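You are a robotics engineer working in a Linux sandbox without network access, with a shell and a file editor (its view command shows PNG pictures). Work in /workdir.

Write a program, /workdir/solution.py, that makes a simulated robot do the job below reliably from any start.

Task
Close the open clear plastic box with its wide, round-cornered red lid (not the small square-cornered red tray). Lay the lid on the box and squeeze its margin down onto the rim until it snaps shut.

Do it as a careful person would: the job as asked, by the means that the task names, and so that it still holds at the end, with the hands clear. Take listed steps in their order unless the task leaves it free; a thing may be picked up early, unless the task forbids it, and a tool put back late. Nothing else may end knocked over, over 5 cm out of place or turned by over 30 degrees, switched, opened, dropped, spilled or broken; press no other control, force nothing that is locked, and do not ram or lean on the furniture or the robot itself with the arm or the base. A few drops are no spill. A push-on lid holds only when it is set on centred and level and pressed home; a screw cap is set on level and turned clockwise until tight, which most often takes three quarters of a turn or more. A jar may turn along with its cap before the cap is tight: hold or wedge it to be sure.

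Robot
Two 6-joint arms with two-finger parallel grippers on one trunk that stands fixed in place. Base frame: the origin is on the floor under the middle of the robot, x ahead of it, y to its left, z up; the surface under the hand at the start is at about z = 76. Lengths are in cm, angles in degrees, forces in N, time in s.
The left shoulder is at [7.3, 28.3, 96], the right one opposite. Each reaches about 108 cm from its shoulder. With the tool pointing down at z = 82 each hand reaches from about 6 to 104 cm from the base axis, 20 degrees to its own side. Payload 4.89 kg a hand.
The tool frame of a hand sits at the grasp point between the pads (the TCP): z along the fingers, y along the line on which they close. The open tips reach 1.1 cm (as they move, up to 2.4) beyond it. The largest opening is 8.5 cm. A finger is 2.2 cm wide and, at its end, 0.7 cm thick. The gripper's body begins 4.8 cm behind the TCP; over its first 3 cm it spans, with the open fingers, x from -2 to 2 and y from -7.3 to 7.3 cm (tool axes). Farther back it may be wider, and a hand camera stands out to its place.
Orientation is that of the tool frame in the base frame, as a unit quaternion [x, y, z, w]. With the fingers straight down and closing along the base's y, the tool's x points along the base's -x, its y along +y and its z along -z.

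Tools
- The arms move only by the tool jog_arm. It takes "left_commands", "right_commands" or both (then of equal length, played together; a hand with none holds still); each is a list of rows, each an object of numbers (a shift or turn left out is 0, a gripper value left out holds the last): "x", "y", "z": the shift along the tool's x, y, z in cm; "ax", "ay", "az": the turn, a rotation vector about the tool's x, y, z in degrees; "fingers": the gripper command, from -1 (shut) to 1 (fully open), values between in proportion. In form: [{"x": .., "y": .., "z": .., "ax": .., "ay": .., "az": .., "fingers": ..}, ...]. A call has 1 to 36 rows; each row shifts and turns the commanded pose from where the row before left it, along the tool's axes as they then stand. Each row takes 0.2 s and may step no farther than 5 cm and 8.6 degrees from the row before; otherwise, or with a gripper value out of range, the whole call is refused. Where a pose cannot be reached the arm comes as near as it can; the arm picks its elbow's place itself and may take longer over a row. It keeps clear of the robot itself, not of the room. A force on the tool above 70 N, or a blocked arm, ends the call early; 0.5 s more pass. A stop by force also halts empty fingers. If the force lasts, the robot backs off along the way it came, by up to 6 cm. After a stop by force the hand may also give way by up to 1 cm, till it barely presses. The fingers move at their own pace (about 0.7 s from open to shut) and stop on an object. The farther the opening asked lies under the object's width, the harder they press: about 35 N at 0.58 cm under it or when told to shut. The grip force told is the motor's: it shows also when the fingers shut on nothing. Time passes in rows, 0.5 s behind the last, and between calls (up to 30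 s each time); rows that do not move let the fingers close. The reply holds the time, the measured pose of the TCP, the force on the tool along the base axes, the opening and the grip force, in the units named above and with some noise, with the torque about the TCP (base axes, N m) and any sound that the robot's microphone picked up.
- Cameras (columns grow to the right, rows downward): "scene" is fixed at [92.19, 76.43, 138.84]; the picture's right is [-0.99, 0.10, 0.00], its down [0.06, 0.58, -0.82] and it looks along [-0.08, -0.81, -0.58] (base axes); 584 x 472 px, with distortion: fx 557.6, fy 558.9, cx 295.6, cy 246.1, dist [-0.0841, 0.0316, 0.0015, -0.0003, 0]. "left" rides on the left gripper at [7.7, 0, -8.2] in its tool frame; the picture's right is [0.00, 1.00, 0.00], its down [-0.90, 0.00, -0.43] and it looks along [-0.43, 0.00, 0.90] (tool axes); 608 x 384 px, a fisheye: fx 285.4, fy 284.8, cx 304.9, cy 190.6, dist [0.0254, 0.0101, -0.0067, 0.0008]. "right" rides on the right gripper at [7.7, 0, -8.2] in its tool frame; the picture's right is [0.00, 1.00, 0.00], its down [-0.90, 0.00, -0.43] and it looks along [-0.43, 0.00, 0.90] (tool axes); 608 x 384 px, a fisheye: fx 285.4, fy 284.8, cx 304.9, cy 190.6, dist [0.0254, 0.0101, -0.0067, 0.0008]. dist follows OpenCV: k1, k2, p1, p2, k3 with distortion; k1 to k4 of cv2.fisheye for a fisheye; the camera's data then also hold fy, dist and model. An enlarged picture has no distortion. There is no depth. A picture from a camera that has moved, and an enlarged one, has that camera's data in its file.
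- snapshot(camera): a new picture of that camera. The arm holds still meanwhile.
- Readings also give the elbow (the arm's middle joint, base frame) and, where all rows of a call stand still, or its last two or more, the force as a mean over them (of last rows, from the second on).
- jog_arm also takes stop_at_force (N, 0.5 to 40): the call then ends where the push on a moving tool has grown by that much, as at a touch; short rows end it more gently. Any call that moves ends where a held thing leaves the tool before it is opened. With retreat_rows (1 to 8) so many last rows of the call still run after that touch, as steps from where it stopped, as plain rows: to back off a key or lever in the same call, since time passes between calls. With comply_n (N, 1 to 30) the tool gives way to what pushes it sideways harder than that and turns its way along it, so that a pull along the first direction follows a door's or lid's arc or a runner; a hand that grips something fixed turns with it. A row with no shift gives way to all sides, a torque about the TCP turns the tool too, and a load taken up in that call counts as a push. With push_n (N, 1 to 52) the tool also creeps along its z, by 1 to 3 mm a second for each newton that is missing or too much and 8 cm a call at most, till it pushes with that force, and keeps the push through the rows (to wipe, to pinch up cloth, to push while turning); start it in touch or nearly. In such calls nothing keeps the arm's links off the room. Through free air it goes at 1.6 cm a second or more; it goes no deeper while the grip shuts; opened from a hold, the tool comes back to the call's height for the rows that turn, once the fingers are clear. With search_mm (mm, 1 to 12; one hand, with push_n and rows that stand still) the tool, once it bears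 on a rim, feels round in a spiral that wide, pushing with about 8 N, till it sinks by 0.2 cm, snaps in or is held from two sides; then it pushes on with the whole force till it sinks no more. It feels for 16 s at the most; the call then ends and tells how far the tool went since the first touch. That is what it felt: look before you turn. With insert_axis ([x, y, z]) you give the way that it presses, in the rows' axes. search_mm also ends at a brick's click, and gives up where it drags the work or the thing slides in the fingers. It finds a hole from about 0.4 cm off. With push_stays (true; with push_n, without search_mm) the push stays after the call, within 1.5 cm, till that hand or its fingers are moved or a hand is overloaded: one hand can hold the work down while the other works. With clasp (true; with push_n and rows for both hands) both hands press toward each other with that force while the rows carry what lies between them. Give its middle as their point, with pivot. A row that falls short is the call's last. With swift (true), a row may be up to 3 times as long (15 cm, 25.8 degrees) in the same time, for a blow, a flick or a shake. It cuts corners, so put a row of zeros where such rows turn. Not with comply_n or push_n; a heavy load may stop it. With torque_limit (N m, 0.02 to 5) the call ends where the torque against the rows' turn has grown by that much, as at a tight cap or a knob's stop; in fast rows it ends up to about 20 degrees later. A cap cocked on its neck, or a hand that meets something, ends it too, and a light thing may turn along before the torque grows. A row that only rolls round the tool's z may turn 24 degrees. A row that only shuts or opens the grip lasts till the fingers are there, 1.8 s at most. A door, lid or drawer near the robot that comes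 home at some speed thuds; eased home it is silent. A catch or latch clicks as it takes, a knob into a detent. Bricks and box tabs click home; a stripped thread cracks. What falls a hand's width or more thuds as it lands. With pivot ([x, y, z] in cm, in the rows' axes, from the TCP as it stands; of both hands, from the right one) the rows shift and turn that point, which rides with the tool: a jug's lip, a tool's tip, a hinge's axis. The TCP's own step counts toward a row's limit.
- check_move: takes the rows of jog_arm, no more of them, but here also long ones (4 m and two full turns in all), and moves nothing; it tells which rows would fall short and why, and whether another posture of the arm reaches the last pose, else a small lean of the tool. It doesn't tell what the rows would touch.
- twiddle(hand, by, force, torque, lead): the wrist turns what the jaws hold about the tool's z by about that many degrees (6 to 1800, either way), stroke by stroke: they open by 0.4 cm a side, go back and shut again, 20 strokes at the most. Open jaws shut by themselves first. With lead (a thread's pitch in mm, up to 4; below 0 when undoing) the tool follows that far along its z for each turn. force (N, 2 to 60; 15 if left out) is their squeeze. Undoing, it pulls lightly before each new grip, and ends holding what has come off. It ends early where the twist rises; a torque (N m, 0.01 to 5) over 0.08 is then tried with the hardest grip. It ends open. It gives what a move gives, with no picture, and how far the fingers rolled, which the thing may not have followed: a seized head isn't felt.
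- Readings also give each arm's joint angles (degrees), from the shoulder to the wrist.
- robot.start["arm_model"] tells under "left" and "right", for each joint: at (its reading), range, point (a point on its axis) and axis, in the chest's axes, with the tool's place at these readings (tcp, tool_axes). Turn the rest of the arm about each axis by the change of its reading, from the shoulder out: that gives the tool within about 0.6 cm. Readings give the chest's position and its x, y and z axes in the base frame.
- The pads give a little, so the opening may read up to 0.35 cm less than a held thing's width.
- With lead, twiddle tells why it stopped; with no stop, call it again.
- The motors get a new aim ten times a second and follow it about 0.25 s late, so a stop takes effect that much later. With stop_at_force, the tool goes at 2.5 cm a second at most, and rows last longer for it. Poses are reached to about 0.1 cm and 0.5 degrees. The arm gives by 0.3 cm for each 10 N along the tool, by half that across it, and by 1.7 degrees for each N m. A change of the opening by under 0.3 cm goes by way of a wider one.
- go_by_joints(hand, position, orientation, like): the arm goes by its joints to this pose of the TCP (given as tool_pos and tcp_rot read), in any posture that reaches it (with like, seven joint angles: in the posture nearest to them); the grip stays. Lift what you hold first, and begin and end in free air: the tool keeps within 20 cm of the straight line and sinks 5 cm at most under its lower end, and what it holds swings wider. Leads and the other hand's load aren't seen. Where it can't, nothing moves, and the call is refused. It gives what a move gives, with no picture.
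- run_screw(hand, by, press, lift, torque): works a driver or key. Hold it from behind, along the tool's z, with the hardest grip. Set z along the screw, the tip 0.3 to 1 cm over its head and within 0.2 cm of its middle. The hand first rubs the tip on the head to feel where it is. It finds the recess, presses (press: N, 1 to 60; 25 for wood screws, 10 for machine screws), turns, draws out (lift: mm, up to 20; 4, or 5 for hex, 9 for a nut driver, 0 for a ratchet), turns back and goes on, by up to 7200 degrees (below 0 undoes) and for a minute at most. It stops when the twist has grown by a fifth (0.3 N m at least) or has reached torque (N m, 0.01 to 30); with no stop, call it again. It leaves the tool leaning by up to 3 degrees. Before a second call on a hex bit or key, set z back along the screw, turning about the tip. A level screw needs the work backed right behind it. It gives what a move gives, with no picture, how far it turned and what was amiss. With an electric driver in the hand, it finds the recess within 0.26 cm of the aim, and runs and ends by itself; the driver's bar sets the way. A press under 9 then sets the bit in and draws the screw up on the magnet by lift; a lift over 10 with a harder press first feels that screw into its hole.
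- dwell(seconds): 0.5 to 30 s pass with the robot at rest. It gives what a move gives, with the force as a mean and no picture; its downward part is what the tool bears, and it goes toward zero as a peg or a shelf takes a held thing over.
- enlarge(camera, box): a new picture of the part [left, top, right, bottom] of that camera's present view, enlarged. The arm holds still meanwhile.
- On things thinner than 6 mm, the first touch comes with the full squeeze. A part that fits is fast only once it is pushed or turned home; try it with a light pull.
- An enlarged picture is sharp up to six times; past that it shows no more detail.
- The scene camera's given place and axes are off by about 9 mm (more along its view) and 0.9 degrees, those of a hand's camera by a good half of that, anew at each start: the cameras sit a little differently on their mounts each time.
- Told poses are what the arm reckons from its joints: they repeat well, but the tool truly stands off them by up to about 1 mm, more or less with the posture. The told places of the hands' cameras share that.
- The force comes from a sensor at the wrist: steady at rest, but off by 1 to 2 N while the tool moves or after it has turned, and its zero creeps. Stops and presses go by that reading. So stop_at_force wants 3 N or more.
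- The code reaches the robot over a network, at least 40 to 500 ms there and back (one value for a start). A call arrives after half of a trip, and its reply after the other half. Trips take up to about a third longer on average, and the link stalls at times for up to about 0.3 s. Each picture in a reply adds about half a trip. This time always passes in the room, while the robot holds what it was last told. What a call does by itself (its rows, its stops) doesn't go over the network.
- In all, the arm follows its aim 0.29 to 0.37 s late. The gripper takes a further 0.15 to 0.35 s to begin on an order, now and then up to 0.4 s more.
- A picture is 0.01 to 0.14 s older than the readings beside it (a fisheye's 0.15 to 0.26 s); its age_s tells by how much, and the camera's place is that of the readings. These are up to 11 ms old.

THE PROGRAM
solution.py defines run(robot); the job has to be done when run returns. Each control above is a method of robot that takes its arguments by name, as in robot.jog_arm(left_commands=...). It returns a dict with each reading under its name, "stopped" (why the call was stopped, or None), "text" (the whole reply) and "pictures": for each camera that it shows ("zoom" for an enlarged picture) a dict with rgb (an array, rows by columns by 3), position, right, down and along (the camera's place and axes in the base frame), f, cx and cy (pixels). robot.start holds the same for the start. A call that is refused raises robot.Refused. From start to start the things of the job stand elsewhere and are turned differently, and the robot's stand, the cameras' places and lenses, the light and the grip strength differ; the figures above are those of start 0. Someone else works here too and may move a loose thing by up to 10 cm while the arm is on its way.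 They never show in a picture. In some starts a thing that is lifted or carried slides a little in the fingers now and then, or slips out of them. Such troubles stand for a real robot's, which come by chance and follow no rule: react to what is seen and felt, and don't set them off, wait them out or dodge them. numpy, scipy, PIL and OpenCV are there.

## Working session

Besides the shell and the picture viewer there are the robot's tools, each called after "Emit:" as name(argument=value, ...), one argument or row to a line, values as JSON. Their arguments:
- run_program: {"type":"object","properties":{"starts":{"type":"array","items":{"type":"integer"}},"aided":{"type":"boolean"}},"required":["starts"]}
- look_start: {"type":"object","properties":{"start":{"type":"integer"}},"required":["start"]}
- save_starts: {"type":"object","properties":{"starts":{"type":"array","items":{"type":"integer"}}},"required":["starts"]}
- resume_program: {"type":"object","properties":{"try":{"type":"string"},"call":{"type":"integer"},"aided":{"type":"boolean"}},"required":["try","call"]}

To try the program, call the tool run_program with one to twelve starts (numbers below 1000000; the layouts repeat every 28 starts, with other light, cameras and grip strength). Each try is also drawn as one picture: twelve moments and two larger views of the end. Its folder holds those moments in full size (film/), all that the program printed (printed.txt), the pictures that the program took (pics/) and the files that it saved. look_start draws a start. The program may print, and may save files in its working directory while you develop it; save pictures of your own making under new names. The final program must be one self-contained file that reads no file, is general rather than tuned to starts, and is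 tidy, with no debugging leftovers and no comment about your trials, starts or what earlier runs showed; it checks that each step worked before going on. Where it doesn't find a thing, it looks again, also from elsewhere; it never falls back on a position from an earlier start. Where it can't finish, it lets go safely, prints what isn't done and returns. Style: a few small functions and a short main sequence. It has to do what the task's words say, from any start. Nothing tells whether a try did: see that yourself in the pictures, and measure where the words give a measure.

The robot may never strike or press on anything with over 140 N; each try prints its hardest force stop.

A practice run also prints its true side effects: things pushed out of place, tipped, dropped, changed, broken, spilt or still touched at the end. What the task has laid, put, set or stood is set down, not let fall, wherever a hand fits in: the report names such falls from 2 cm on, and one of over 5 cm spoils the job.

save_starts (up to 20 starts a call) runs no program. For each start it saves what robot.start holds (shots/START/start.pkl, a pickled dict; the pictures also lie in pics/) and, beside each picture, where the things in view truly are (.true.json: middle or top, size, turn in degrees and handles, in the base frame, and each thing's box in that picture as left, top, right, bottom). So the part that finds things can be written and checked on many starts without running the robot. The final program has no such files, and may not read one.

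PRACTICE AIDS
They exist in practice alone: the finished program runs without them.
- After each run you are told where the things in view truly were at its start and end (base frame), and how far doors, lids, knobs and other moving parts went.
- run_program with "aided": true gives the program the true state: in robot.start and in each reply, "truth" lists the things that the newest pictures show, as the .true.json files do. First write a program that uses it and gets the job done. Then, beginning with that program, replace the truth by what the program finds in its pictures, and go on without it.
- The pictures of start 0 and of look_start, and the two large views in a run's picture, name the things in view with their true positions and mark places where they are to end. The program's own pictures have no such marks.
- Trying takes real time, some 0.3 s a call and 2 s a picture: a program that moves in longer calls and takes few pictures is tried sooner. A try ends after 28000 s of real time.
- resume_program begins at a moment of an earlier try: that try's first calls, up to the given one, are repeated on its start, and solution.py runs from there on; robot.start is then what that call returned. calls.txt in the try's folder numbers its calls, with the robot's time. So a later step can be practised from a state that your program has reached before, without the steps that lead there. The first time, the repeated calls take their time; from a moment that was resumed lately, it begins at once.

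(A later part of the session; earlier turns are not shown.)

Emit:
run_program(
  starts=[32,33],
  aided=true,
)

```text
start 32: the program ran to its end; ended at 333 s after 170 calls; force stops 0; side effects: none; picture: runs/031_start32/film.png
truly, at the start (base frame, cm): lidded plastic box middle [87.9, 15.6, 79.0], turned -168.0 degrees; brass hex nut middle [69.3, -36.8, 78.5], turned -133.0 degrees; M8 thread gauge middle [69.3, -36.8, 77.7], turned -133.0 degrees; flat digital scale tare button middle [79.1, -28.9, 77.9], slid to -0.0 (shut 0.0, open 0.2); M6 thread gauge middle [63.6, -42.4, 77.7], turned -136.0 degrees; lid middle [81.3, -7.8, 77.8], turned -135.0 degrees; thin hex bolt middle [56.1, -50.0, 77.8], turned -135.0 degrees; flat digital scale middle [89.1, -31.1, 76.9], turned -135.0 degrees
truly, at the end (base frame, cm): lidded plastic box middle [88.9, 15.1, 79.0], turned -168.0 degrees; lid middle [89.0, 15.1, 82.1], turned -168.0 degrees; thick hex bolt middle [51.4, -54.7, 78.2], turned -135.0 degrees; beech bolt stand middle [53.7, -52.3, 77.2], turned -135.0 degrees; M6 thread gauge middle [63.6, -42.4, 77.7], turned -136.0 degrees; marker pen middle [62.2, -55.2, 76.9], turned -127.0 degrees; brass hex nut middle [69.3, -36.8, 78.5], turned -133.0 degrees; M8 thread gauge middle [69.3, -36.8, 77.7], turned -133.0 degrees; red reject tray middle [111.9, -0.4, 77.4], turned -135.0 degrees; green pass tray middle [117.3, 5.0, 77.4], turned -135.0 degrees; flat digital scale tare button middle [79.1, -28.9, 77.9], slid to -0.0 (shut 0.0, open 0.2)
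truly, parts that move: flat digital scale tare button slides from 0 (shut) to 2 (open) mm: -0 at the start, -0 to -0 on the way, -0 at the end; top tool pedestal drawer slides from 0 (shut) to 455 (open) mm: 0 at the start, 0 to 0 on the way, 0 at the end

start 33: the program ran to its end; ended at 456 s after 200 calls; force stops 0; side effects: none; picture: runs/031_start33/film.png
truly, at the start (base frame, cm): lidded plastic box middle [91.5, 19.4, 79.0], turned 166.0 degrees; flat digital scale tare button middle [79.1, -28.9, 77.9], slid to -0.0 (shut 0.0, open 0.2); lid middle [81.3, -7.8, 77.8], turned -135.0 degrees; brass hex nut middle [69.3, -36.8, 78.5], turned -133.0 degrees; M8 thread gauge middle [69.3, -36.8, 77.7], turned -133.0 degrees; M6 thread gauge middle [63.6, -42.4, 77.7], turned -136.0 degrees; flat digital scale middle [89.1, -31.1, 76.9], turned -135.0 degrees; thin hex bolt middle [56.1, -50.0, 77.8], turned -135.0 degrees; bench sponge middle [80.6, -48.1, 77.6]
truly, at the end (base frame, cm): lidded plastic box middle [92.0, 18.5, 79.0], turned 166.0 degrees; lid middle [92.1, 18.5, 82.1], turned 166.0 degrees; thick hex bolt middle [51.4, -54.7, 78.2], turned -135.0 degrees; beech bolt stand middle [53.7, -52.3, 77.2], turned -135.0 degrees; M6 thread gauge middle [63.6, -42.4, 77.7], turned -136.0 degrees; brass hex nut middle [69.3, -36.8, 78.5], turned -133.0 degrees; marker pen middle [62.2, -55.2, 76.9], turned -127.0 degrees; M8 thread gauge middle [69.3, -36.8, 77.7], turned -133.0 degrees; red reject tray middle [111.9, -0.4, 77.4], turned -135.0 degrees; green pass tray middle [117.3, 5.0, 77.4], turned -135.0 degrees; bench sponge middle [80.6, -48.1, 77.6]
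truly, parts that move: flat digital scale tare button slides from 0 (shut) to 2 (open) mm: -0 at the start, -0 to -0 on the way, -0 at the end; top tool pedestal drawer slides from 0 (shut) to 455 (open) mm: 0 at the start, 0 to 0 on the way, 0 at the end
```

```bash
cd /workdir && tail -n 30 runs/031*/log.txt
```

```text
==> runs/031_start32/log.txt <==
-1 83.0 t10 -0.6 -0.5 -1 | 82.1 t0 0.1 -0.0 0 | 82.1 t0 0.0 -0.0 0 | 82.1 t0 0.1 -0.0 0
1 83.0 t10 -0.7 0.7 3 | 82.1 t0 0.1 -0.0 0 | 82.1 t0 0.0 0.0 0 | 82.1 t0 0.1 -0.0 0
-1 83.0 t10 -0.6 -0.5 0 | 82.5 t7 -0.0 -0.1 0 | 82.1 t0 0.0 0.1 0 | 82.1 t0 0.1 -0.0 0
1 83.0 t10 -0.8 0.3 -1 | 82.1 t0 0.0 -0.0 0 | 82.1 t0 0.0 -0.0 0 | 82.1 t0 0.0 -0.0 0
-1 83.2 t14 -0.7 -1.2 -3 | 82.7 t11 -0.1 -1.2 -3 | 82.1 t0 0.0 0.0 0 | 82.1 t0 0.1 -0.0 0
1 82.6 t10 0.0 0.6 -1 | 82.5 t10 0.0 0.7 -1 | 82.1 t0 0.0 0.0 0 | 82.1 t0 0.0 -0.0 0
-1 83.0 t10 -0.4 -0.5 -2 | 82.1 t0 0.1 -0.0 0 | 82.1 t0 0.0 -0.0 -1 | 82.1 t0 0.1 -0.0 0
1 82.8 t7 -0.5 0.1 0 | 82.1 t0 0.1 -0.0 0 | 82.1 t0 0.0 -0.0 0 | 82.1 t0 0.0 -0.0 0
-1 83.0 t10 -0.5 -0.4 -1 | 82.1 t0 0.1 -0.0 0 | 82.1 t0 0.0 0.1 0 | 82.1 t0 0.0 0.0 0
1 83.0 t11 -0.7 0.8 1 | 83.0 t10 -0.3 0.5 0 | 82.9 t7 -0.4 -0.1 0 | 82.1 t0 0.1 -0.0 0

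==> runs/031_start33/log.txt <==
-1 83.0 t10 -0.6 -0.5 -1 | 82.1 t0 -0.0 0.0 0 | 82.1 t0 -0.0 0.1 0 | 82.1 t0 0.1 0.0 0
1 83.2 t14 -0.5 1.1 0 | 82.5 t11 0.0 1.1 0 | 82.1 t0 0.0 -0.0 0 | 82.1 t0 0.0 0.0 0
-1 82.6 t10 -0.0 -0.6 -1 | 82.6 t10 0.0 -0.5 -1 | 82.1 t0 0.0 0.0 0 | 82.1 t0 0.1 0.0 0
1 83.2 t14 -0.8 0.9 0 | 82.5 t11 0.1 1.2 0 | 82.1 t0 0.0 0.0 0 | 82.1 t0 -0.0 0.0 0
-1 83.2 t14 -0.7 -1.0 -2 | 82.7 t11 -0.1 -1.4 -3 | 82.7 t8 -0.1 -0.3 -3 | 82.7 t8 -0.0 -0.3 -3
lost 77.8 t0 -1.5 -16.2 27
lost 77.8 t0 -1.3 -15.5 21
1 83.0 t10 -0.6 0.3 1 | 82.1 t0 0.1 0.0 0 | 82.1 t0 0.0 0.0 0 | 82.1 t0 0.0 0.0 0
-1 83.0 t10 -0.4 -0.4 -1 | 82.1 t0 0.0 0.0 -1 | 82.1 t0 0.0 0.0 0 | 82.1 t0 0.0 -0.1 0
1 83.2 t14 -0.3 1.2 3 | 82.7 t11 -0.1 1.2 3 | 82.7 t8 -0.1 0.3 3 | 82.7 t8 -0.1 0.3 3
lost 77.8 t0 -5.6 -28.1 55
-1 82.6 t10 0.0 -0.6 1 | 82.5 t10 0.0 -0.8 0 | 82.1 t0 -0.0 0.0 0 | 82.1 t0 0.0 0.0 0
1 83.0 t10 -0.8 0.6 1 | 83.0 t10 -0.3 0.3 0 | 82.9 t7 -0.4 -0.1 0 | 82.1 t0 0.1 0.0 0
```

```bash
cd /workdir && ls && for f in parts/[a-w]_*.py; do echo "=== $f"; cat $f; done
```

```text
carry.py
dev.py
lay.py
lg.py
lib0.py
mont.py
my
parts
pics
pr.sh
runs
shots
solution.py
st.py
start0
t1.py
t2.py
t3.py
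t4.py
t5.py
t6.py
vis.py
=== parts/a_geom.py
"""Close the clear plastic box with its red lid. Lengths are in cm, angles in degrees."""
import cv2
import numpy as np
from scipy.ndimage import gaussian_filter, map_coordinates
from scipy.optimize import least_squares, minimize
from scipy.spatial.transform import Rotation

HANDS = ("left", "right")
DESK = 76.0
RIM_Z = DESK + 5.9                      # middle of the bead round the box's mouth
FLIP = np.diag([-1.0, 1, -1, 1])        # hand frame (z up the fingers, x ahead) <-> tool frame
STRETCH = 80.0                          # upper arm and forearm, short of straight
inv = np.linalg.inv


class Failed(Exception):
    """A step didn't work."""


# ---------------------------------------------------------------- geometry

def frame(x=0.0, y=0.0, z=0.0, lean_x=0.0, lean_y=0.0, yaw=0.0):
    """A 4 x 4 pose: turned by yaw about z, then leant about a level axis."""
    pose = np.eye(4)
    lean = Rotation.from_rotvec([lean_x, lean_y, 0], degrees=True)
    pose[:3, :3] = (lean * Rotation.from_euler("z", yaw, degrees=True)).as_matrix()
    pose[:3, 3] = x, y, z
    return pose


def figures(pose):
    """The six arguments of frame() that give this pose."""
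    x, y, z, w = Rotation.from_matrix(pose[:3, :3]).as_quat()
    lean = Rotation.from_quat([x, y, z, w]) * Rotation.from_quat([0, 0, -z, w])
    return np.r_[pose[:3, 3], lean.as_rotvec(degrees=True)[:2], wrap(2 * bearing((w, z)))]


def wrap(angle):
    return (angle + 180) % 360 - 180


def bearing(vector):
    return np.degrees(np.arctan2(vector[1], vector[0]))


def unit(angle):
    return np.array([np.cos(np.radians(angle)), np.sin(np.radians(angle))]).T


def tilt(pose):
    return np.hypot(*figures(pose)[3:5])


def apart(a, b):
    return np.linalg.norm(a[:3, 3] - b[:3, 3])


def placed(pose, points):
    return points @ pose[:3, :3].T + pose[:3, 3]

=== parts/b_arm.py

# ---------------------------------------------------------------- one arm

class Arm:
    def __init__(self, robot, name):
        self.robot, self.name, self.reply = robot, name, robot.start
        self.base = np.add(robot.start["chest position"], robot.start["arm_model"][name]["point"][0])
        self.mount = np.zeros(6)

    def read(self, what):
        return np.array(self.reply[f"{self.name}_{what}"], float)

    @property
    def pose(self):
        tool = frame(*self.read("tool_pos"))
        tool[:3, :3] = Rotation.from_quat(self.read("tcp_rot")).as_matrix()
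        return tool @ FLIP

    def outward(self, pose):
        return bearing(pose[:3, 3] - self.base)

    def roll(self, pose):
        """About how far the wrist is rolled from its middle at this pose."""
        return wrap(figures(pose)[5] - self.outward(pose))

    def spare(self, pose):
        """How much reach is left at this pose."""
        wrist = placed(pose, np.array([0, 0, 24.2])) - self.base
        lean = bearing((pose[2, 2], -pose[:2, 2] @ unit(self.outward(pose))))
        level = np.sqrt(max(wrist[:2] @ wrist[:2] - 13.3 ** 2, 0))
        return STRETCH - np.linalg.norm([level, wrist[2]] - 10 * unit(lean))

    def rows(self, start, end, step, turn):
        """Rows for a straight way that doesn't roll the wrist past its stop."""
        a, b = (np.r_[figures(p)[:5], self.outward(p) + self.roll(p)] for p in (start, end))
        count = int(max(np.linalg.norm((b - a)[:3]) / step, np.linalg.norm((b - a)[3:]) / turn)) + 1
        way = [frame(*values) @ FLIP for values in np.linspace(a, b, count + 1)]
        steps = [inv(p) @ q for p, q in zip(way, way[1:])]
        return [dict(zip(("x", "y", "z", "ax", "ay", "az"),
                         np.r_[s[:3, 3], Rotation.from_matrix(s[:3, :3]).as_rotvec(degrees=True)].tolist()))
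                for s in steps]

    def jog(self, rows, **options):
        for first in range(0, len(rows), 36):
            self.reply = self.robot.jog_arm(**{f"{self.name}_commands": rows[first:first + 36]}, **options)
            if self.reply["stopped"]:
                return False
        return True

    def move(self, *poses, step=4.5, turn=7.5, **options):
        """Go through the poses; tell whether the hand got to the last one."""
        way = [self.pose, *poses]
        rows = [row for a, b in zip(way, way[1:]) for row in self.rows(a, b, step, turn)]
        return self.jog(rows, **options) and apart(self.pose, poses[-1]) < 0.5

    def fingers(self, gap):
        self.jog([{"fingers": gap / 4.25 - 1}, {}])
        return self.read("finger_gap")

    def park(self):
        self.move(frame(*(self.base + [42, 0, 12])))

    def viewpoint(self, thing, roll, distance=19.0):
        """The most upright pose in reach from which the hand's camera sees the thing."""
        out = self.outward(thing)
        for lean in range(0, 60, 5):
            pose = frame(*thing[:3, 3], *(lean * unit(out - 90)), out + roll) @ frame(2.8, 0, distance)
            if self.spare(pose) > 1:
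                break
        return pose

=== parts/c_cam.py

# ---------------------------------------------------------------- cameras

def camera_pose(picture):
    pose = frame(*picture["position"])
    pose[:3, :3] = np.array([picture["right"], picture["down"], picture["along"]]).T
    return pose


def project(picture, points, mount=np.zeros(6)):
    """Pixels at which points show; mount corrects the camera's told pose."""
    local = placed(inv(camera_pose(picture) @ frame(*mount)), points)
    flat = local[..., :2] / np.maximum(local[..., 2:], 1e-3)
    radius = np.maximum(np.linalg.norm(flat, axis=-1, keepdims=True), 1e-9)
    if picture.get("model") == "fisheye":
        angle = np.arctan(radius)
        flat = flat / radius * angle * np.polyval([*picture["dist"][::-1], 1], angle ** 2)
    elif "dist" in picture:
        flat = flat * np.polyval([*picture["dist"][1::-1], 1], np.minimum(radius ** 2, 1))
    return flat * [picture["f"], picture.get("fy", picture["f"])] + [picture["cx"], picture["cy"]]


def top_view(picture, centre, half, cell, mount=np.zeros(3)):
    """The picture as it lies on a level square round centre, in cells of that size."""
    steps = np.arange(-half, half, cell)
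    grid = np.stack(np.meshgrid(steps, steps, 0), -1)[:, :, 0] + centre
    pixels = project(picture, grid, mount).astype(np.float32)
    return cv2.remap(cv2.GaussianBlur(picture["rgb"].astype(np.float32), (0, 0), 0.6), pixels, None, cv2.INTER_LINEAR)

=== parts/d_lid.py

# ---------------------------------------------------------------- seeing the lid

def ring(length, width, radius, z, count):
    """Evenly spaced points on a rectangle with round corners, and their outward bearings."""
    angles = np.concatenate([np.linspace(a, a + 90, 16) for a in (0, 90, 180, 270)])
    corners = np.repeat([[1, 1], [-1, 1], [-1, -1], [1, -1]], 16, 0) * (np.array([length, width]) / 2 - radius)
    line = np.vstack([[length / 2, 0], corners + radius * unit(angles), [length / 2, 0]])
    way = np.r_[0, np.cumsum(np.linalg.norm(np.diff(line, axis=0), axis=1))]
    x, y, out = (np.interp(np.arange(count) * way[-1] / count, way, v) for v in (*line.T, np.r_[0, angles, 360]))
    return np.c_[x, y, np.full(count, z)], out


LID_SHAPE = np.vstack([ring(16.78 - 2 * inset, 9.74 - 2 * inset, 2.95 - inset, z, 90)[0]
                       for inset, z in ((0, -0.88), (0, 0.38), (0.15, 0.72), (0.5, 0.85))])


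def red_outlines(picture):
    red, green, blue = cv2.split(cv2.GaussianBlur(picture["rgb"].astype(np.float32), (0, 0), 0.8))
    mask = (red - green > 0.25 * (red + green) + 3) & (abs(green - blue) < 0.45 * (red - green))
    found, _ = cv2.findContours(mask.astype(np.uint8), cv2.RETR_EXTERNAL, cv2.CHAIN_APPROX_NONE)
    return [line[:, 0] for line in found if cv2.contourArea(line) > 100]


def outside_lid(picture, pixels, lid, mount):
    """How far pixels lie outside the outline that the lid would show at this pose, in cm."""
    points = project(picture, placed(lid, LID_SHAPE), mount)
    hull = points[cv2.convexHull(points.astype(np.float32), returnPoints=False)[:, 0]]
    normals = unit(bearing((np.roll(hull, -1, 0) - hull).T) - 90)
    distances = (pixels @ normals.T - (hull * normals).sum(1)).max(1)
    return distances * apart(camera_pose(picture), lid) / picture["f"]

=== parts/e_box.py

# ---------------------------------------------------------------- seeing the box

RIM, RIM_OUT = ring(15.75, 8.55, 2.3, 0, 240)
PAR=dict(k=1.0,w=0.17,e=0.3,t=0.3)

def ridges(top, cell):
    """Thin bright lines clear of opaque things, as complex numbers whose angle is twice the normal's."""
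    top, width = np.log(top + 20), max(PAR['w'] / cell, 1)
    xx, xy, yy, x, y = (gaussian_filter(top.mean(2), width, order, truncate=6)
                        for order in ((0, 2), (1, 1), (2, 0), (0, 1), (1, 0)))
    patch = np.ones((int(0.75 / cell) * 2 + 1,) * 2)
    calm = cv2.morphologyEx(cv2.morphologyEx(top, cv2.MORPH_OPEN, patch), cv2.MORPH_GRADIENT, patch).max(2) < PAR['t']
    line = yy - xx - 2j * xy
    height = np.maximum(np.minimum(-xx - yy, abs(line)) - PAR['e'] * np.hypot(x, y) / width, 0)
    noise = np.median(np.r_[abs(line[top[..., 0] > 3]), 1])
    return calm * line / (abs(line) + 1e-9) * height / (height + PAR['k'] * noise + 1e-9)


def rim_matches(picture, centre, half, cell, mount=np.zeros(3), count=1):
    """The best places for the box's rim in a square round centre, as (score, pose)."""
    centre = np.r_[centre[:2], RIM_Z]
    lines = ridges(top_view(picture, centre, half, cell, mount), cell)
    layers = np.dstack([lines.real, lines.imag]).astype(np.float32)
    reach = int(9 / cell)

    def rim_at(x, y, yaw):
        return placed(frame(x, y, yaw=yaw), RIM).T[1::-1] / cell, np.exp(2j * np.radians(RIM_OUT + yaw))

    def misfit(values):
        cells, normals = rim_at(*values)
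        return -(map_coordinates(lines, cells, order=1) / normals).real.mean()

    maps = []
    for yaw in range(0, 180, 3):
        cells, normals = rim_at(0, 0, yaw)
        pattern = np.zeros((2 * reach + 1, 2 * reach + 1, 2), np.float32)
        np.add.at(pattern, tuple(cells.round().astype(int) + reach), np.c_[normals.real, normals.imag])
        maps.append(cv2.matchTemplate(layers, pattern, cv2.TM_CCORR))
    best, turn, found = np.max(maps, 0), 3 * np.argmax(maps, 0), []
    for _ in range(count):
        column, row = cv2.minMaxLoc(best)[3]
        cv2.circle(best, (column, row), reach // 2, -1, -1)
        first = np.array([(column + reach) * cell, (row + reach) * cell, turn[row, column]])
        fit = minimize(misfit, first, method="Nelder-Mead",
                       options={"initial_simplex": first + np.eye(4, 3) * [cell, cell, 1], "xatol": 0.01})
        found.append((-fit.fun, frame(*(centre + [*fit.x[:2] - half, 0]), yaw=fit.x[2])))
    return found
```

```bash
cd /workdir && cat parts/x_nudge.py; echo ======; cat dev.py; echo ======; cat t4.py; echo ======; cat t1.py; echo =====; cat t6.py; echo; echo ====; cat lay.py; cat st.py
```

```text
BOX='lidded plastic box'
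def run(robot):
    arms={h:Arm(robot,h) for h in HANDS};a=arms['left'];f=open('log.txt','w')
    arms['right'].park();rng=np.random.default_rng(int(robot.start['left_tool_pos'][0]*100))
    T={t['name']:t for t in robot.start['truth']}
    def see():
        for t in a.reply['truth']: T[t['name']]=t
    def near(t,z):
        return max((frame(*t['centre'][:2],z,yaw=t['yaw']+k)@frame(-9.2,0,.65) for k in(0,180)),key=a.spare)
    def rel():
        see();b,l=T[BOX],T['lid'];e=figures(inv(near(b,0)@frame(9.2))@frame(*l['centre'],yaw=l['yaw']))
        return f"{l['centre'][2]} t{l['tilt']} {e[0]:.1f} {e[1]:.1f} {(e[5]+90)%180-90:.0f}"
    up=lambda p,h: frame(z=h)@p
    home=near(T[BOX],82.3);desk=near(T['lid'],78.3);n=0
    for k in range(16):
        if n>=10: break
        a.fingers(7.5);see();g=near(T['lid'],T['lid']['centre'][2]);askew=T['lid']['tilt']>1 or T['lid']['centre'][2]>82.3
        if T['lid']['tilt']>15 or T[BOX]['tilt']>3 or a.spare(g)<-1: print('end',rel(),file=f);break
        a.move(up(a.pose,5),up(g,8),up(g,3));a.move(g,stop_at_force=6);a.fingers(6);gap=a.fingers(0)
        if askew:
            a.move(up(g,4),up(desk,8),up(desk,1));a.fingers(8.5);continue
        if g[2,3]>81: a.move(home,step=.5)
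        e=np.clip(rng.normal(size=3),-1.8,1.8)*[.15,.15,1];side=1 if n%2 else -1
        see();goal=near(T[BOX],82.1)@frame(9.2+e[0],e[1],-.65,yaw=e[2]);corner=frame(-8.1,side*4.4,0)
        w=goal@corner@frame(-.5,side*.5,.3,-side*7,-7)@inv(corner)@frame(-9.2,0,.65)
        ok=a.move(up(a.pose,86.3-g[2,3]),up(w,2.5)) and a.move(w,stop_at_force=5)
        if not ok or a.read('finger_gap')<4.8: print('lost',rel(),file=f,flush=True);continue
        n+=1;a.fingers(7.5);out=[rel()]
        a.move(goal@frame(-11.3,0,1.2));a.fingers(0)
        at=lambda x,y,z:goal@frame(x,side*y,z)
        a.move(at(-9.1,0,1.2),step=.3);out.append(rel())
        a.move(at(-10.5,0,1.2),at(-10.5,0,6),at(0,7.5,6),at(0,7.5,1.6));a.move(at(0,5.1,1.6),step=.3);out.append(rel())
        a.move(at(0,7,1.6),at(0,7,6),at(-10.5,-.5,6),at(-10.5,-.5,1.2));a.move(at(-8.6,-.5,1.2),step=.3);out.append(rel())
        a.move(at(-11,0,5))
        print(side,' | '.join(out),file=f,flush=True)
======
import glob,pickle,time,sys
exec(''.join(open(f).read() for f in sorted(glob.glob('/workdir/parts/[a-w]_*.py'))))
np.set_printoptions(precision=2,suppress=True,linewidth=170)
BOX='lidded plastic box'
def tpose(t,z=None): return frame(*t['centre'][:2],z or t['centre'][2],yaw=t['yaw'])
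def data(run='022'): return {int(f.split('start')[1].split('/')[0]):pickle.load(open(f,'rb')) for f in sorted(glob.glob(f'/workdir/runs/{run}_*/data.pkl'))}
======
from t2 import *
def fit3(s):
    L=tpose(D[s][3][3]['lid'],77.85)
    r=least_squares(lambda x:np.r_[res(s,L@frame(x[3],x[4],yaw=x[5]),x[:3]),x[:3]*.05],np.zeros(6),loss='soft_l1',f_scale=.05)
    return r.x
def err(P,t): 
    e=figures(inv(tpose(t,RIM_Z))@P);return np.array([e[0],e[1],(e[5]+90)%180-90])
if __name__=='__main__':
 for s,d in D.items():
    m=fit3(s);print(s,m,end='\n    ')
    for tag,c,p,T in d:
        if tag!=BOX: continue
        t0=time.time();F=rim_matches(p,np.array(T[BOX]['centre']),18,.1,m[:3],2)
        print(f'{F[0][0]:.2f}/{F[1][0]:.2f}',err(F[0][1],T[BOX]),end=' ')
    print(round(time.time()-t0,1),end='\n    ')
    for tag,c,p,T in d:
        if tag!='over': continue
        t0=time.time();F=rim_matches(p,np.array([85,0]),60,.25,count=4)
        e=[np.hypot(*err(f[1],T[BOX])[:2]) for f in F];k=np.argmin(e)
        print(c,f'r{k} e{e[k]:.1f} {F[k][0]:.2f}/{max(f[0] for i,f in enumerate(F) if i!=k):.2f}',end=' | ')
    print(round(time.time()-t0,1))
======
import pickle,json,glob,time,sys
from vis import *
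def tr(s,name='lidded plastic box'):
    for c in ['scene','left','right']:
        for t in json.load(open(f'shots/{s}/pics/000_{c}.true.json'))['things']:
            if t['name']==name: return t
if __name__=='__main__':
  t0=time.time()
  for s in sorted(int(x[6:]) for x in glob.glob('shots/*')):
    d=pickle.load(open(f'shots/{s}/start.pkl','rb'));t=tr(s)
    P=peaks(rim_map(d['pictures']['scene']))
    e=[np.hypot(p[1]-t['centre'][0],p[2]-t['centre'][1]) for p in P];k=int(np.argmin(e))
    print(f"{s}:r{k} e{e[k]:.1f} y{(P[k][3]-t['yaw']+90)%180-90:.0f} {P[k][0]:.2f}/{max(p[0] for i,p in enumerate(P) if i!=k):.2f}",end=' | ')
  print(time.time()-t0)
=====
from dev import *
from t1 import tr
R=[]
for s in sorted(int(x[6:]) for x in glob.glob('shots/*')):
    p=pickle.load(open(f'shots/{s}/start.pkl','rb'))['pictures']['scene'];t=tr(s)
    F=rim_matches(p,np.array([70,0]),70,.25,count=4)
    e=[apart(f[1],tpose(t,RIM_Z)) for f in F];k=np.argmin(e)
    if k or e[k]>5: print(f'{s}: r{k} e{e[k]:.1f} {F[k][0]:.2f}/{F[0][0]:.2f}',F[0][1][:2,3],end=' | ')

====
import json,glob,numpy as np,pickle
from t1 import tr
for s in list(range(28))+[28,29,30]:
    b=tr(s);l=tr(s,'lid')
    if l is None: print(s,'nolid',b['centre'],b['yaw']);continue
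    def tabs(t,base):
        u=np.array([np.cos(np.radians(t['yaw'])),np.sin(np.radians(t['yaw']))])
        return sorted(round(float(np.linalg.norm(np.array(t['centre'][:2])+k*9.3*u-base)),0) for k in(-1,1))
    print(s,'lid',l['centre'][:2],l['yaw'],'L',tabs(l,[6,42]),'R',tabs(l,[6,-42]),'| box',b['centre'][:2],b['yaw'],'L',tabs(b,[6,42]),'R',tabs(b,[6,-42]))
import glob,re,sys,collections
C=collections.defaultdict(list)
for f in glob.glob(f'runs/{sys.argv[1]}*/log.txt'):
    for l in open(f):
        if l[2:4] in('OK','NO'):
            e,h=[eval(x) for x in re.findall(r'\[.*?\]',l)[:2]]
            if h[2]<-.5: C[l[0]].append((l[2:4],e,h[1]))
for v,r in sorted(C.items()):
    print(v,sum(a=='OK' for a,*_ in r),len(r),'fails',[tuple(e) for a,e,_ in r if a=='NO'])
```

```bash
cd /workdir && cat t2.py; python3 lay.py; ls runs | tail -20; cat parts/x_collect.py
```

```text
from dev import *
import dev
D=data()
V={}
for s,d in D.items():
    V[s]=[]
    for tag,c,p,T in d:
        if tag=='lid':
            o=max(red_outlines(p),key=cv2.contourArea);h=cv2.convexHull(o)
            o=o[::7].astype(float);o=o[[cv2.pointPolygonTest(h,tuple(q),True)<5 and q.min()>2 and q.max()<604 for q in o]]
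            V[s].append((p,o))
SIG=np.array([.3,.3,.8,.35,.35,.35])
def res(s,lid,m): return np.concatenate([outside_lid(p,o,lid,m) for p,o in V[s]])
def fit(s,free,x0=np.zeros(9)):
    t=D[s][3][3]['lid'];L=tpose(t,77.85)
    f=lambda x:np.r_[res(s,L@frame(x[6],x[7],yaw=x[8]),x[:6])/.1,x[:6]/SIG*.5,x[6:8]/(50 if free else .05)]
    r=least_squares(f,x0,loss='soft_l1',f_scale=.5,ftol=1e-4,diff_step=None)
    return r.x,np.sqrt(np.mean(r.fun[:-8]**2))*.1,L
if __name__=='__main__':
  S=list(D);X={s:fit(s,False)[0] for s in S};Ls={s:tpose(D[s][3][3]['lid'],77.85) for s in S}
  def f(z):
    dev.LID_PARTS[:]=lid_parts(*z[:7]);out=[]
    for i,s in enumerate(S):
        x=z[7+9*i:16+9*i];out.append(np.r_[res(s,Ls[s]@frame(x[6],x[7],yaw=x[8]),x[:6])/.1,x[:6]/SIG*.5,x[6:8]/.05])
    return out
  z=np.r_[np.zeros(7),np.concatenate([X[s] for s in S])];n=[len(o) for o in f(z)]
  sp=np.zeros((sum(n),len(z)));sp[:,:7]=1
  for i in range(len(S)): sp[sum(n[:i]):sum(n[:i+1]),7+9*i:16+9*i]=1
  r=least_squares(lambda z:np.concatenate(f(z)),z,loss='soft_l1',f_scale=.5,jac_sparsity=sp,max_nfev=60,x_scale='jac');print(r.x[:7]);f(r.x)
  for s in D:
    t0=time.time();x,e,L=fit(s,True);print(s,x,round(e,3),round(time.time()-t0,1))
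    if s in(1,):
      for i,(p,o) in enumerate(V[s]):
        im=p['rgb'][...,::-1].copy()
        for part in LID_PARTS:
            cv2.polylines(im,[(cv2.convexHull(project(p,placed(L@frame(x[6],x[7],yaw=x[8]),part),x[:6]).astype(np.float32))*16).astype(np.int32)],True,(0,255,0),1,cv2.LINE_AA,4)
        for q in o.astype(int): im[q[1],q[0]]=255
        cv2.imwrite(f'my/f{s}_{i}.png',im[230:,90:530])
0 lid [84.9, -11.3] -135.0 L [94.0, 97.0] R [76.0, 93.0] | box [105.6, 22.9] 138.0 L [94.0, 109.0] R [117.0, 122.0]
1 lid [84.9, -11.3] -135.0 L [94.0, 97.0] R [76.0, 93.0] | box [96.0, 8.9] -174.0 L [88.0, 104.0] R [95.0, 112.0]
2 lid [81.3, -0.7] -135.0 L [85.0, 89.0] R [77.0, 95.0] | box [95.8, 31.2] 42.0 L [85.0, 97.0] R [107.0, 125.0]
3 lid [84.9, -11.3] -135.0 L [94.0, 97.0] R [76.0, 93.0] | box [84.1, 6.2] 51.0 L [84.0, 89.0] R [83.0, 101.0]
4 lid [81.3, -7.8] -135.0 L [89.0, 93.0] R [74.0, 91.0] | box [87.9, 15.6] -168.0 L [78.0, 94.0] R [92.0, 109.0]
5 lid [81.3, -7.8] -135.0 L [89.0, 93.0] R [74.0, 91.0] | box [91.5, 19.4] 166.0 L [79.0, 98.0] R [99.0, 112.0]
6 lid [81.3, -7.8] -135.0 L [89.0, 93.0] R [74.0, 91.0] | box [103.6, 27.4] 151.0 L [90.0, 107.0] R [116.0, 124.0]
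7 lid [81.3, -7.8] -135.0 L [89.0, 93.0] R [74.0, 91.0] | box [102.7, 27.5] -76.0 L [95.0, 102.0] R [116.0, 123.0]
8 lid [84.9, -4.2] -135.0 L [90.0, 94.0] R [79.0, 96.0] | box [96.2, 25.2] -52.0 L [85.0, 99.0] R [113.0, 113.0]
9 lid [81.3, -14.8] -135.0 L [93.0, 96.0] R [72.0, 89.0] | box [99.1, -2.5] 49.0 L [101.0, 106.0] R [93.0, 110.0]
10 nolid [97.2, 10.2, 79.0] 113.0
11 lid [81.3, -7.8] -135.0 L [89.0, 93.0] R [74.0, 91.0] | box [107.8, 24.7] 27.0 L [96.0, 111.0] R [112.0, 131.0]
12 lid [81.3, -0.7] -135.0 L [85.0, 89.0] R [77.0, 95.0] | box [104.4, 33.2] 161.0 L [90.0, 108.0] R [119.0, 129.0]
13 lid [81.3, -7.8] -135.0 L [89.0, 93.0] R [74.0, 91.0] | box [100.3, 16.7] 79.0 L [97.0, 99.0] R [105.0, 118.0]
14 lid [84.9, -4.2] -135.0 L [90.0, 94.0] R [79.0, 96.0] | box [108.1, 29.8] -177.0 L [94.0, 112.0] R [117.0, 133.0]
15 lid [81.3, -7.8] -135.0 L [89.0, 93.0] R [74.0, 91.0] | box [104.4, 13.6] 130.0 L [95.0, 110.0] R [112.0, 115.0]
16 lid [81.3, -0.7] -135.0 L [85.0, 89.0] R [77.0, 95.0] | box [101.0, 19.9] 131.0 L [90.0, 105.0] R [112.0, 115.0]
17 lid [81.3, -7.8] -135.0 L [89.0, 93.0] R [74.0, 91.0] | box [102.9, 27.8] -50.0 L [91.0, 105.0] R [119.0, 120.0]
18 lid [81.3, -7.8] -135.0 L [89.0, 93.0] R [74.0, 91.0] | box [105.1, 18.2] -34.0 L [93.0, 111.0] R [112.0, 120.0]
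19 lid [81.3, -7.8] -135.0 L [89.0, 93.0] R [74.0, 91.0] | box [96.9, 8.1] -62.0 L [90.0, 104.0] R [104.0, 104.0]
20 lid [81.3, -7.8] -135.0 L [89.0, 93.0] R [74.0, 91.0] | box [102.9, 29.6] -78.0 L [95.0, 101.0] R [117.0, 125.0]
21 lid [81.3, -14.8] -135.0 L [93.0, 96.0] R [72.0, 89.0] | box [93.0, -0.2] -85.0 L [92.0, 102.0] R [94.0, 100.0]
22 lid [81.3, -7.8] -135.0 L [89.0, 93.0] R [74.0, 91.0] | box [96.2, 7.4] 135.0 L [88.0, 105.0] R [101.0, 106.0]
23 lid [81.3, -7.8] -135.0 L [89.0, 93.0] R [74.0, 91.0] | box [91.6, 9.9] 130.0 L [83.0, 100.0] R [99.0, 102.0]
24 nolid [98.1, 19.8, 79.0] -119.0
25 lid [81.3, -7.8] -135.0 L [89.0, 93.0] R [74.0, 91.0] | box [102.3, 15.6] 146.0 L [91.0, 109.0] R [109.0, 116.0]
26 lid [78.0, -33.0] -90.0 L [97.0, 111.0] R [72.0, 74.0] | box [74.4, 28.2] 54.0 L [66.0, 74.0] R [89.0, 107.0]
27 lid [81.3, -0.7] -135.0 L [85.0, 89.0] R [77.0, 95.0] | box [103.3, 32.6] -34.0 L [90.0, 106.0] R [120.0, 126.0]
28 lid [84.9, -11.3] -135.0 L [94.0, 97.0] R [76.0, 93.0] | box [105.6, 22.9] 138.0 L [94.0, 109.0] R [117.0, 122.0]
29 lid [84.9, -11.3] -135.0 L [94.0, 97.0] R [76.0, 93.0] | box [96.0, 8.8] -174.0 L [88.0, 104.0] R [95.0, 112.0]
30 lid [81.3, -0.7] -135.0 L [85.0, 89.0] R [77.0, 95.0] | box [95.8, 31.2] 42.0 L [85.0, 97.0] R [107.0, 125.0]
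023_start2
023_start4
023_start5
024_start2
024_start4
025_start2
025_start4
026_start2
026_start4
027_start2
028_start4
028_start5
029_start4
029_start5
030_start23
030_start30
030_start32
030_start33
031_start32
031_start33
import pickle
def run(robot):
    arms={h:Arm(robot,h) for h in HANDS}
    T={}
    def note(r):
        for t in r.get('truth',[]): T[t['name']]=t
        return r
    note(robot.start)
    D=[]
    def snap(c,tag):
        r=note(robot.snapshot(camera=c));D.append((tag,c,r['pictures'][c],dict(T)))
    for h,a in arms.items():
        s=1 if h=='left' else -1
        a.move(a.viewpoint(frame(92,22*s,DESK),0,42))
    for h in HANDS: snap(h,'over')
    for a in arms.values(): a.park()
    snap('scene','over')
    a=arms['left']
    for name,z in(('lid',78),('lidded plastic box',81)):
        for roll in ((-80,0,80) if name=='lid' else (80,0,-80)):
            p=a.viewpoint(frame(*T[name]['centre'][:2],z),roll)
            ok=a.move(p)
            if not ok: print(name,roll,ok,np.round(figures(p)),np.round(figures(a.pose)),a.reply['stopped'])
            r=note(robot.enlarge(camera='left',box=[195,10,415,220]));D.append((name,'left',r['pictures']['zoom'],dict(T)))
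    a.park();pickle.dump(D,open('data.pkl','wb'))
```

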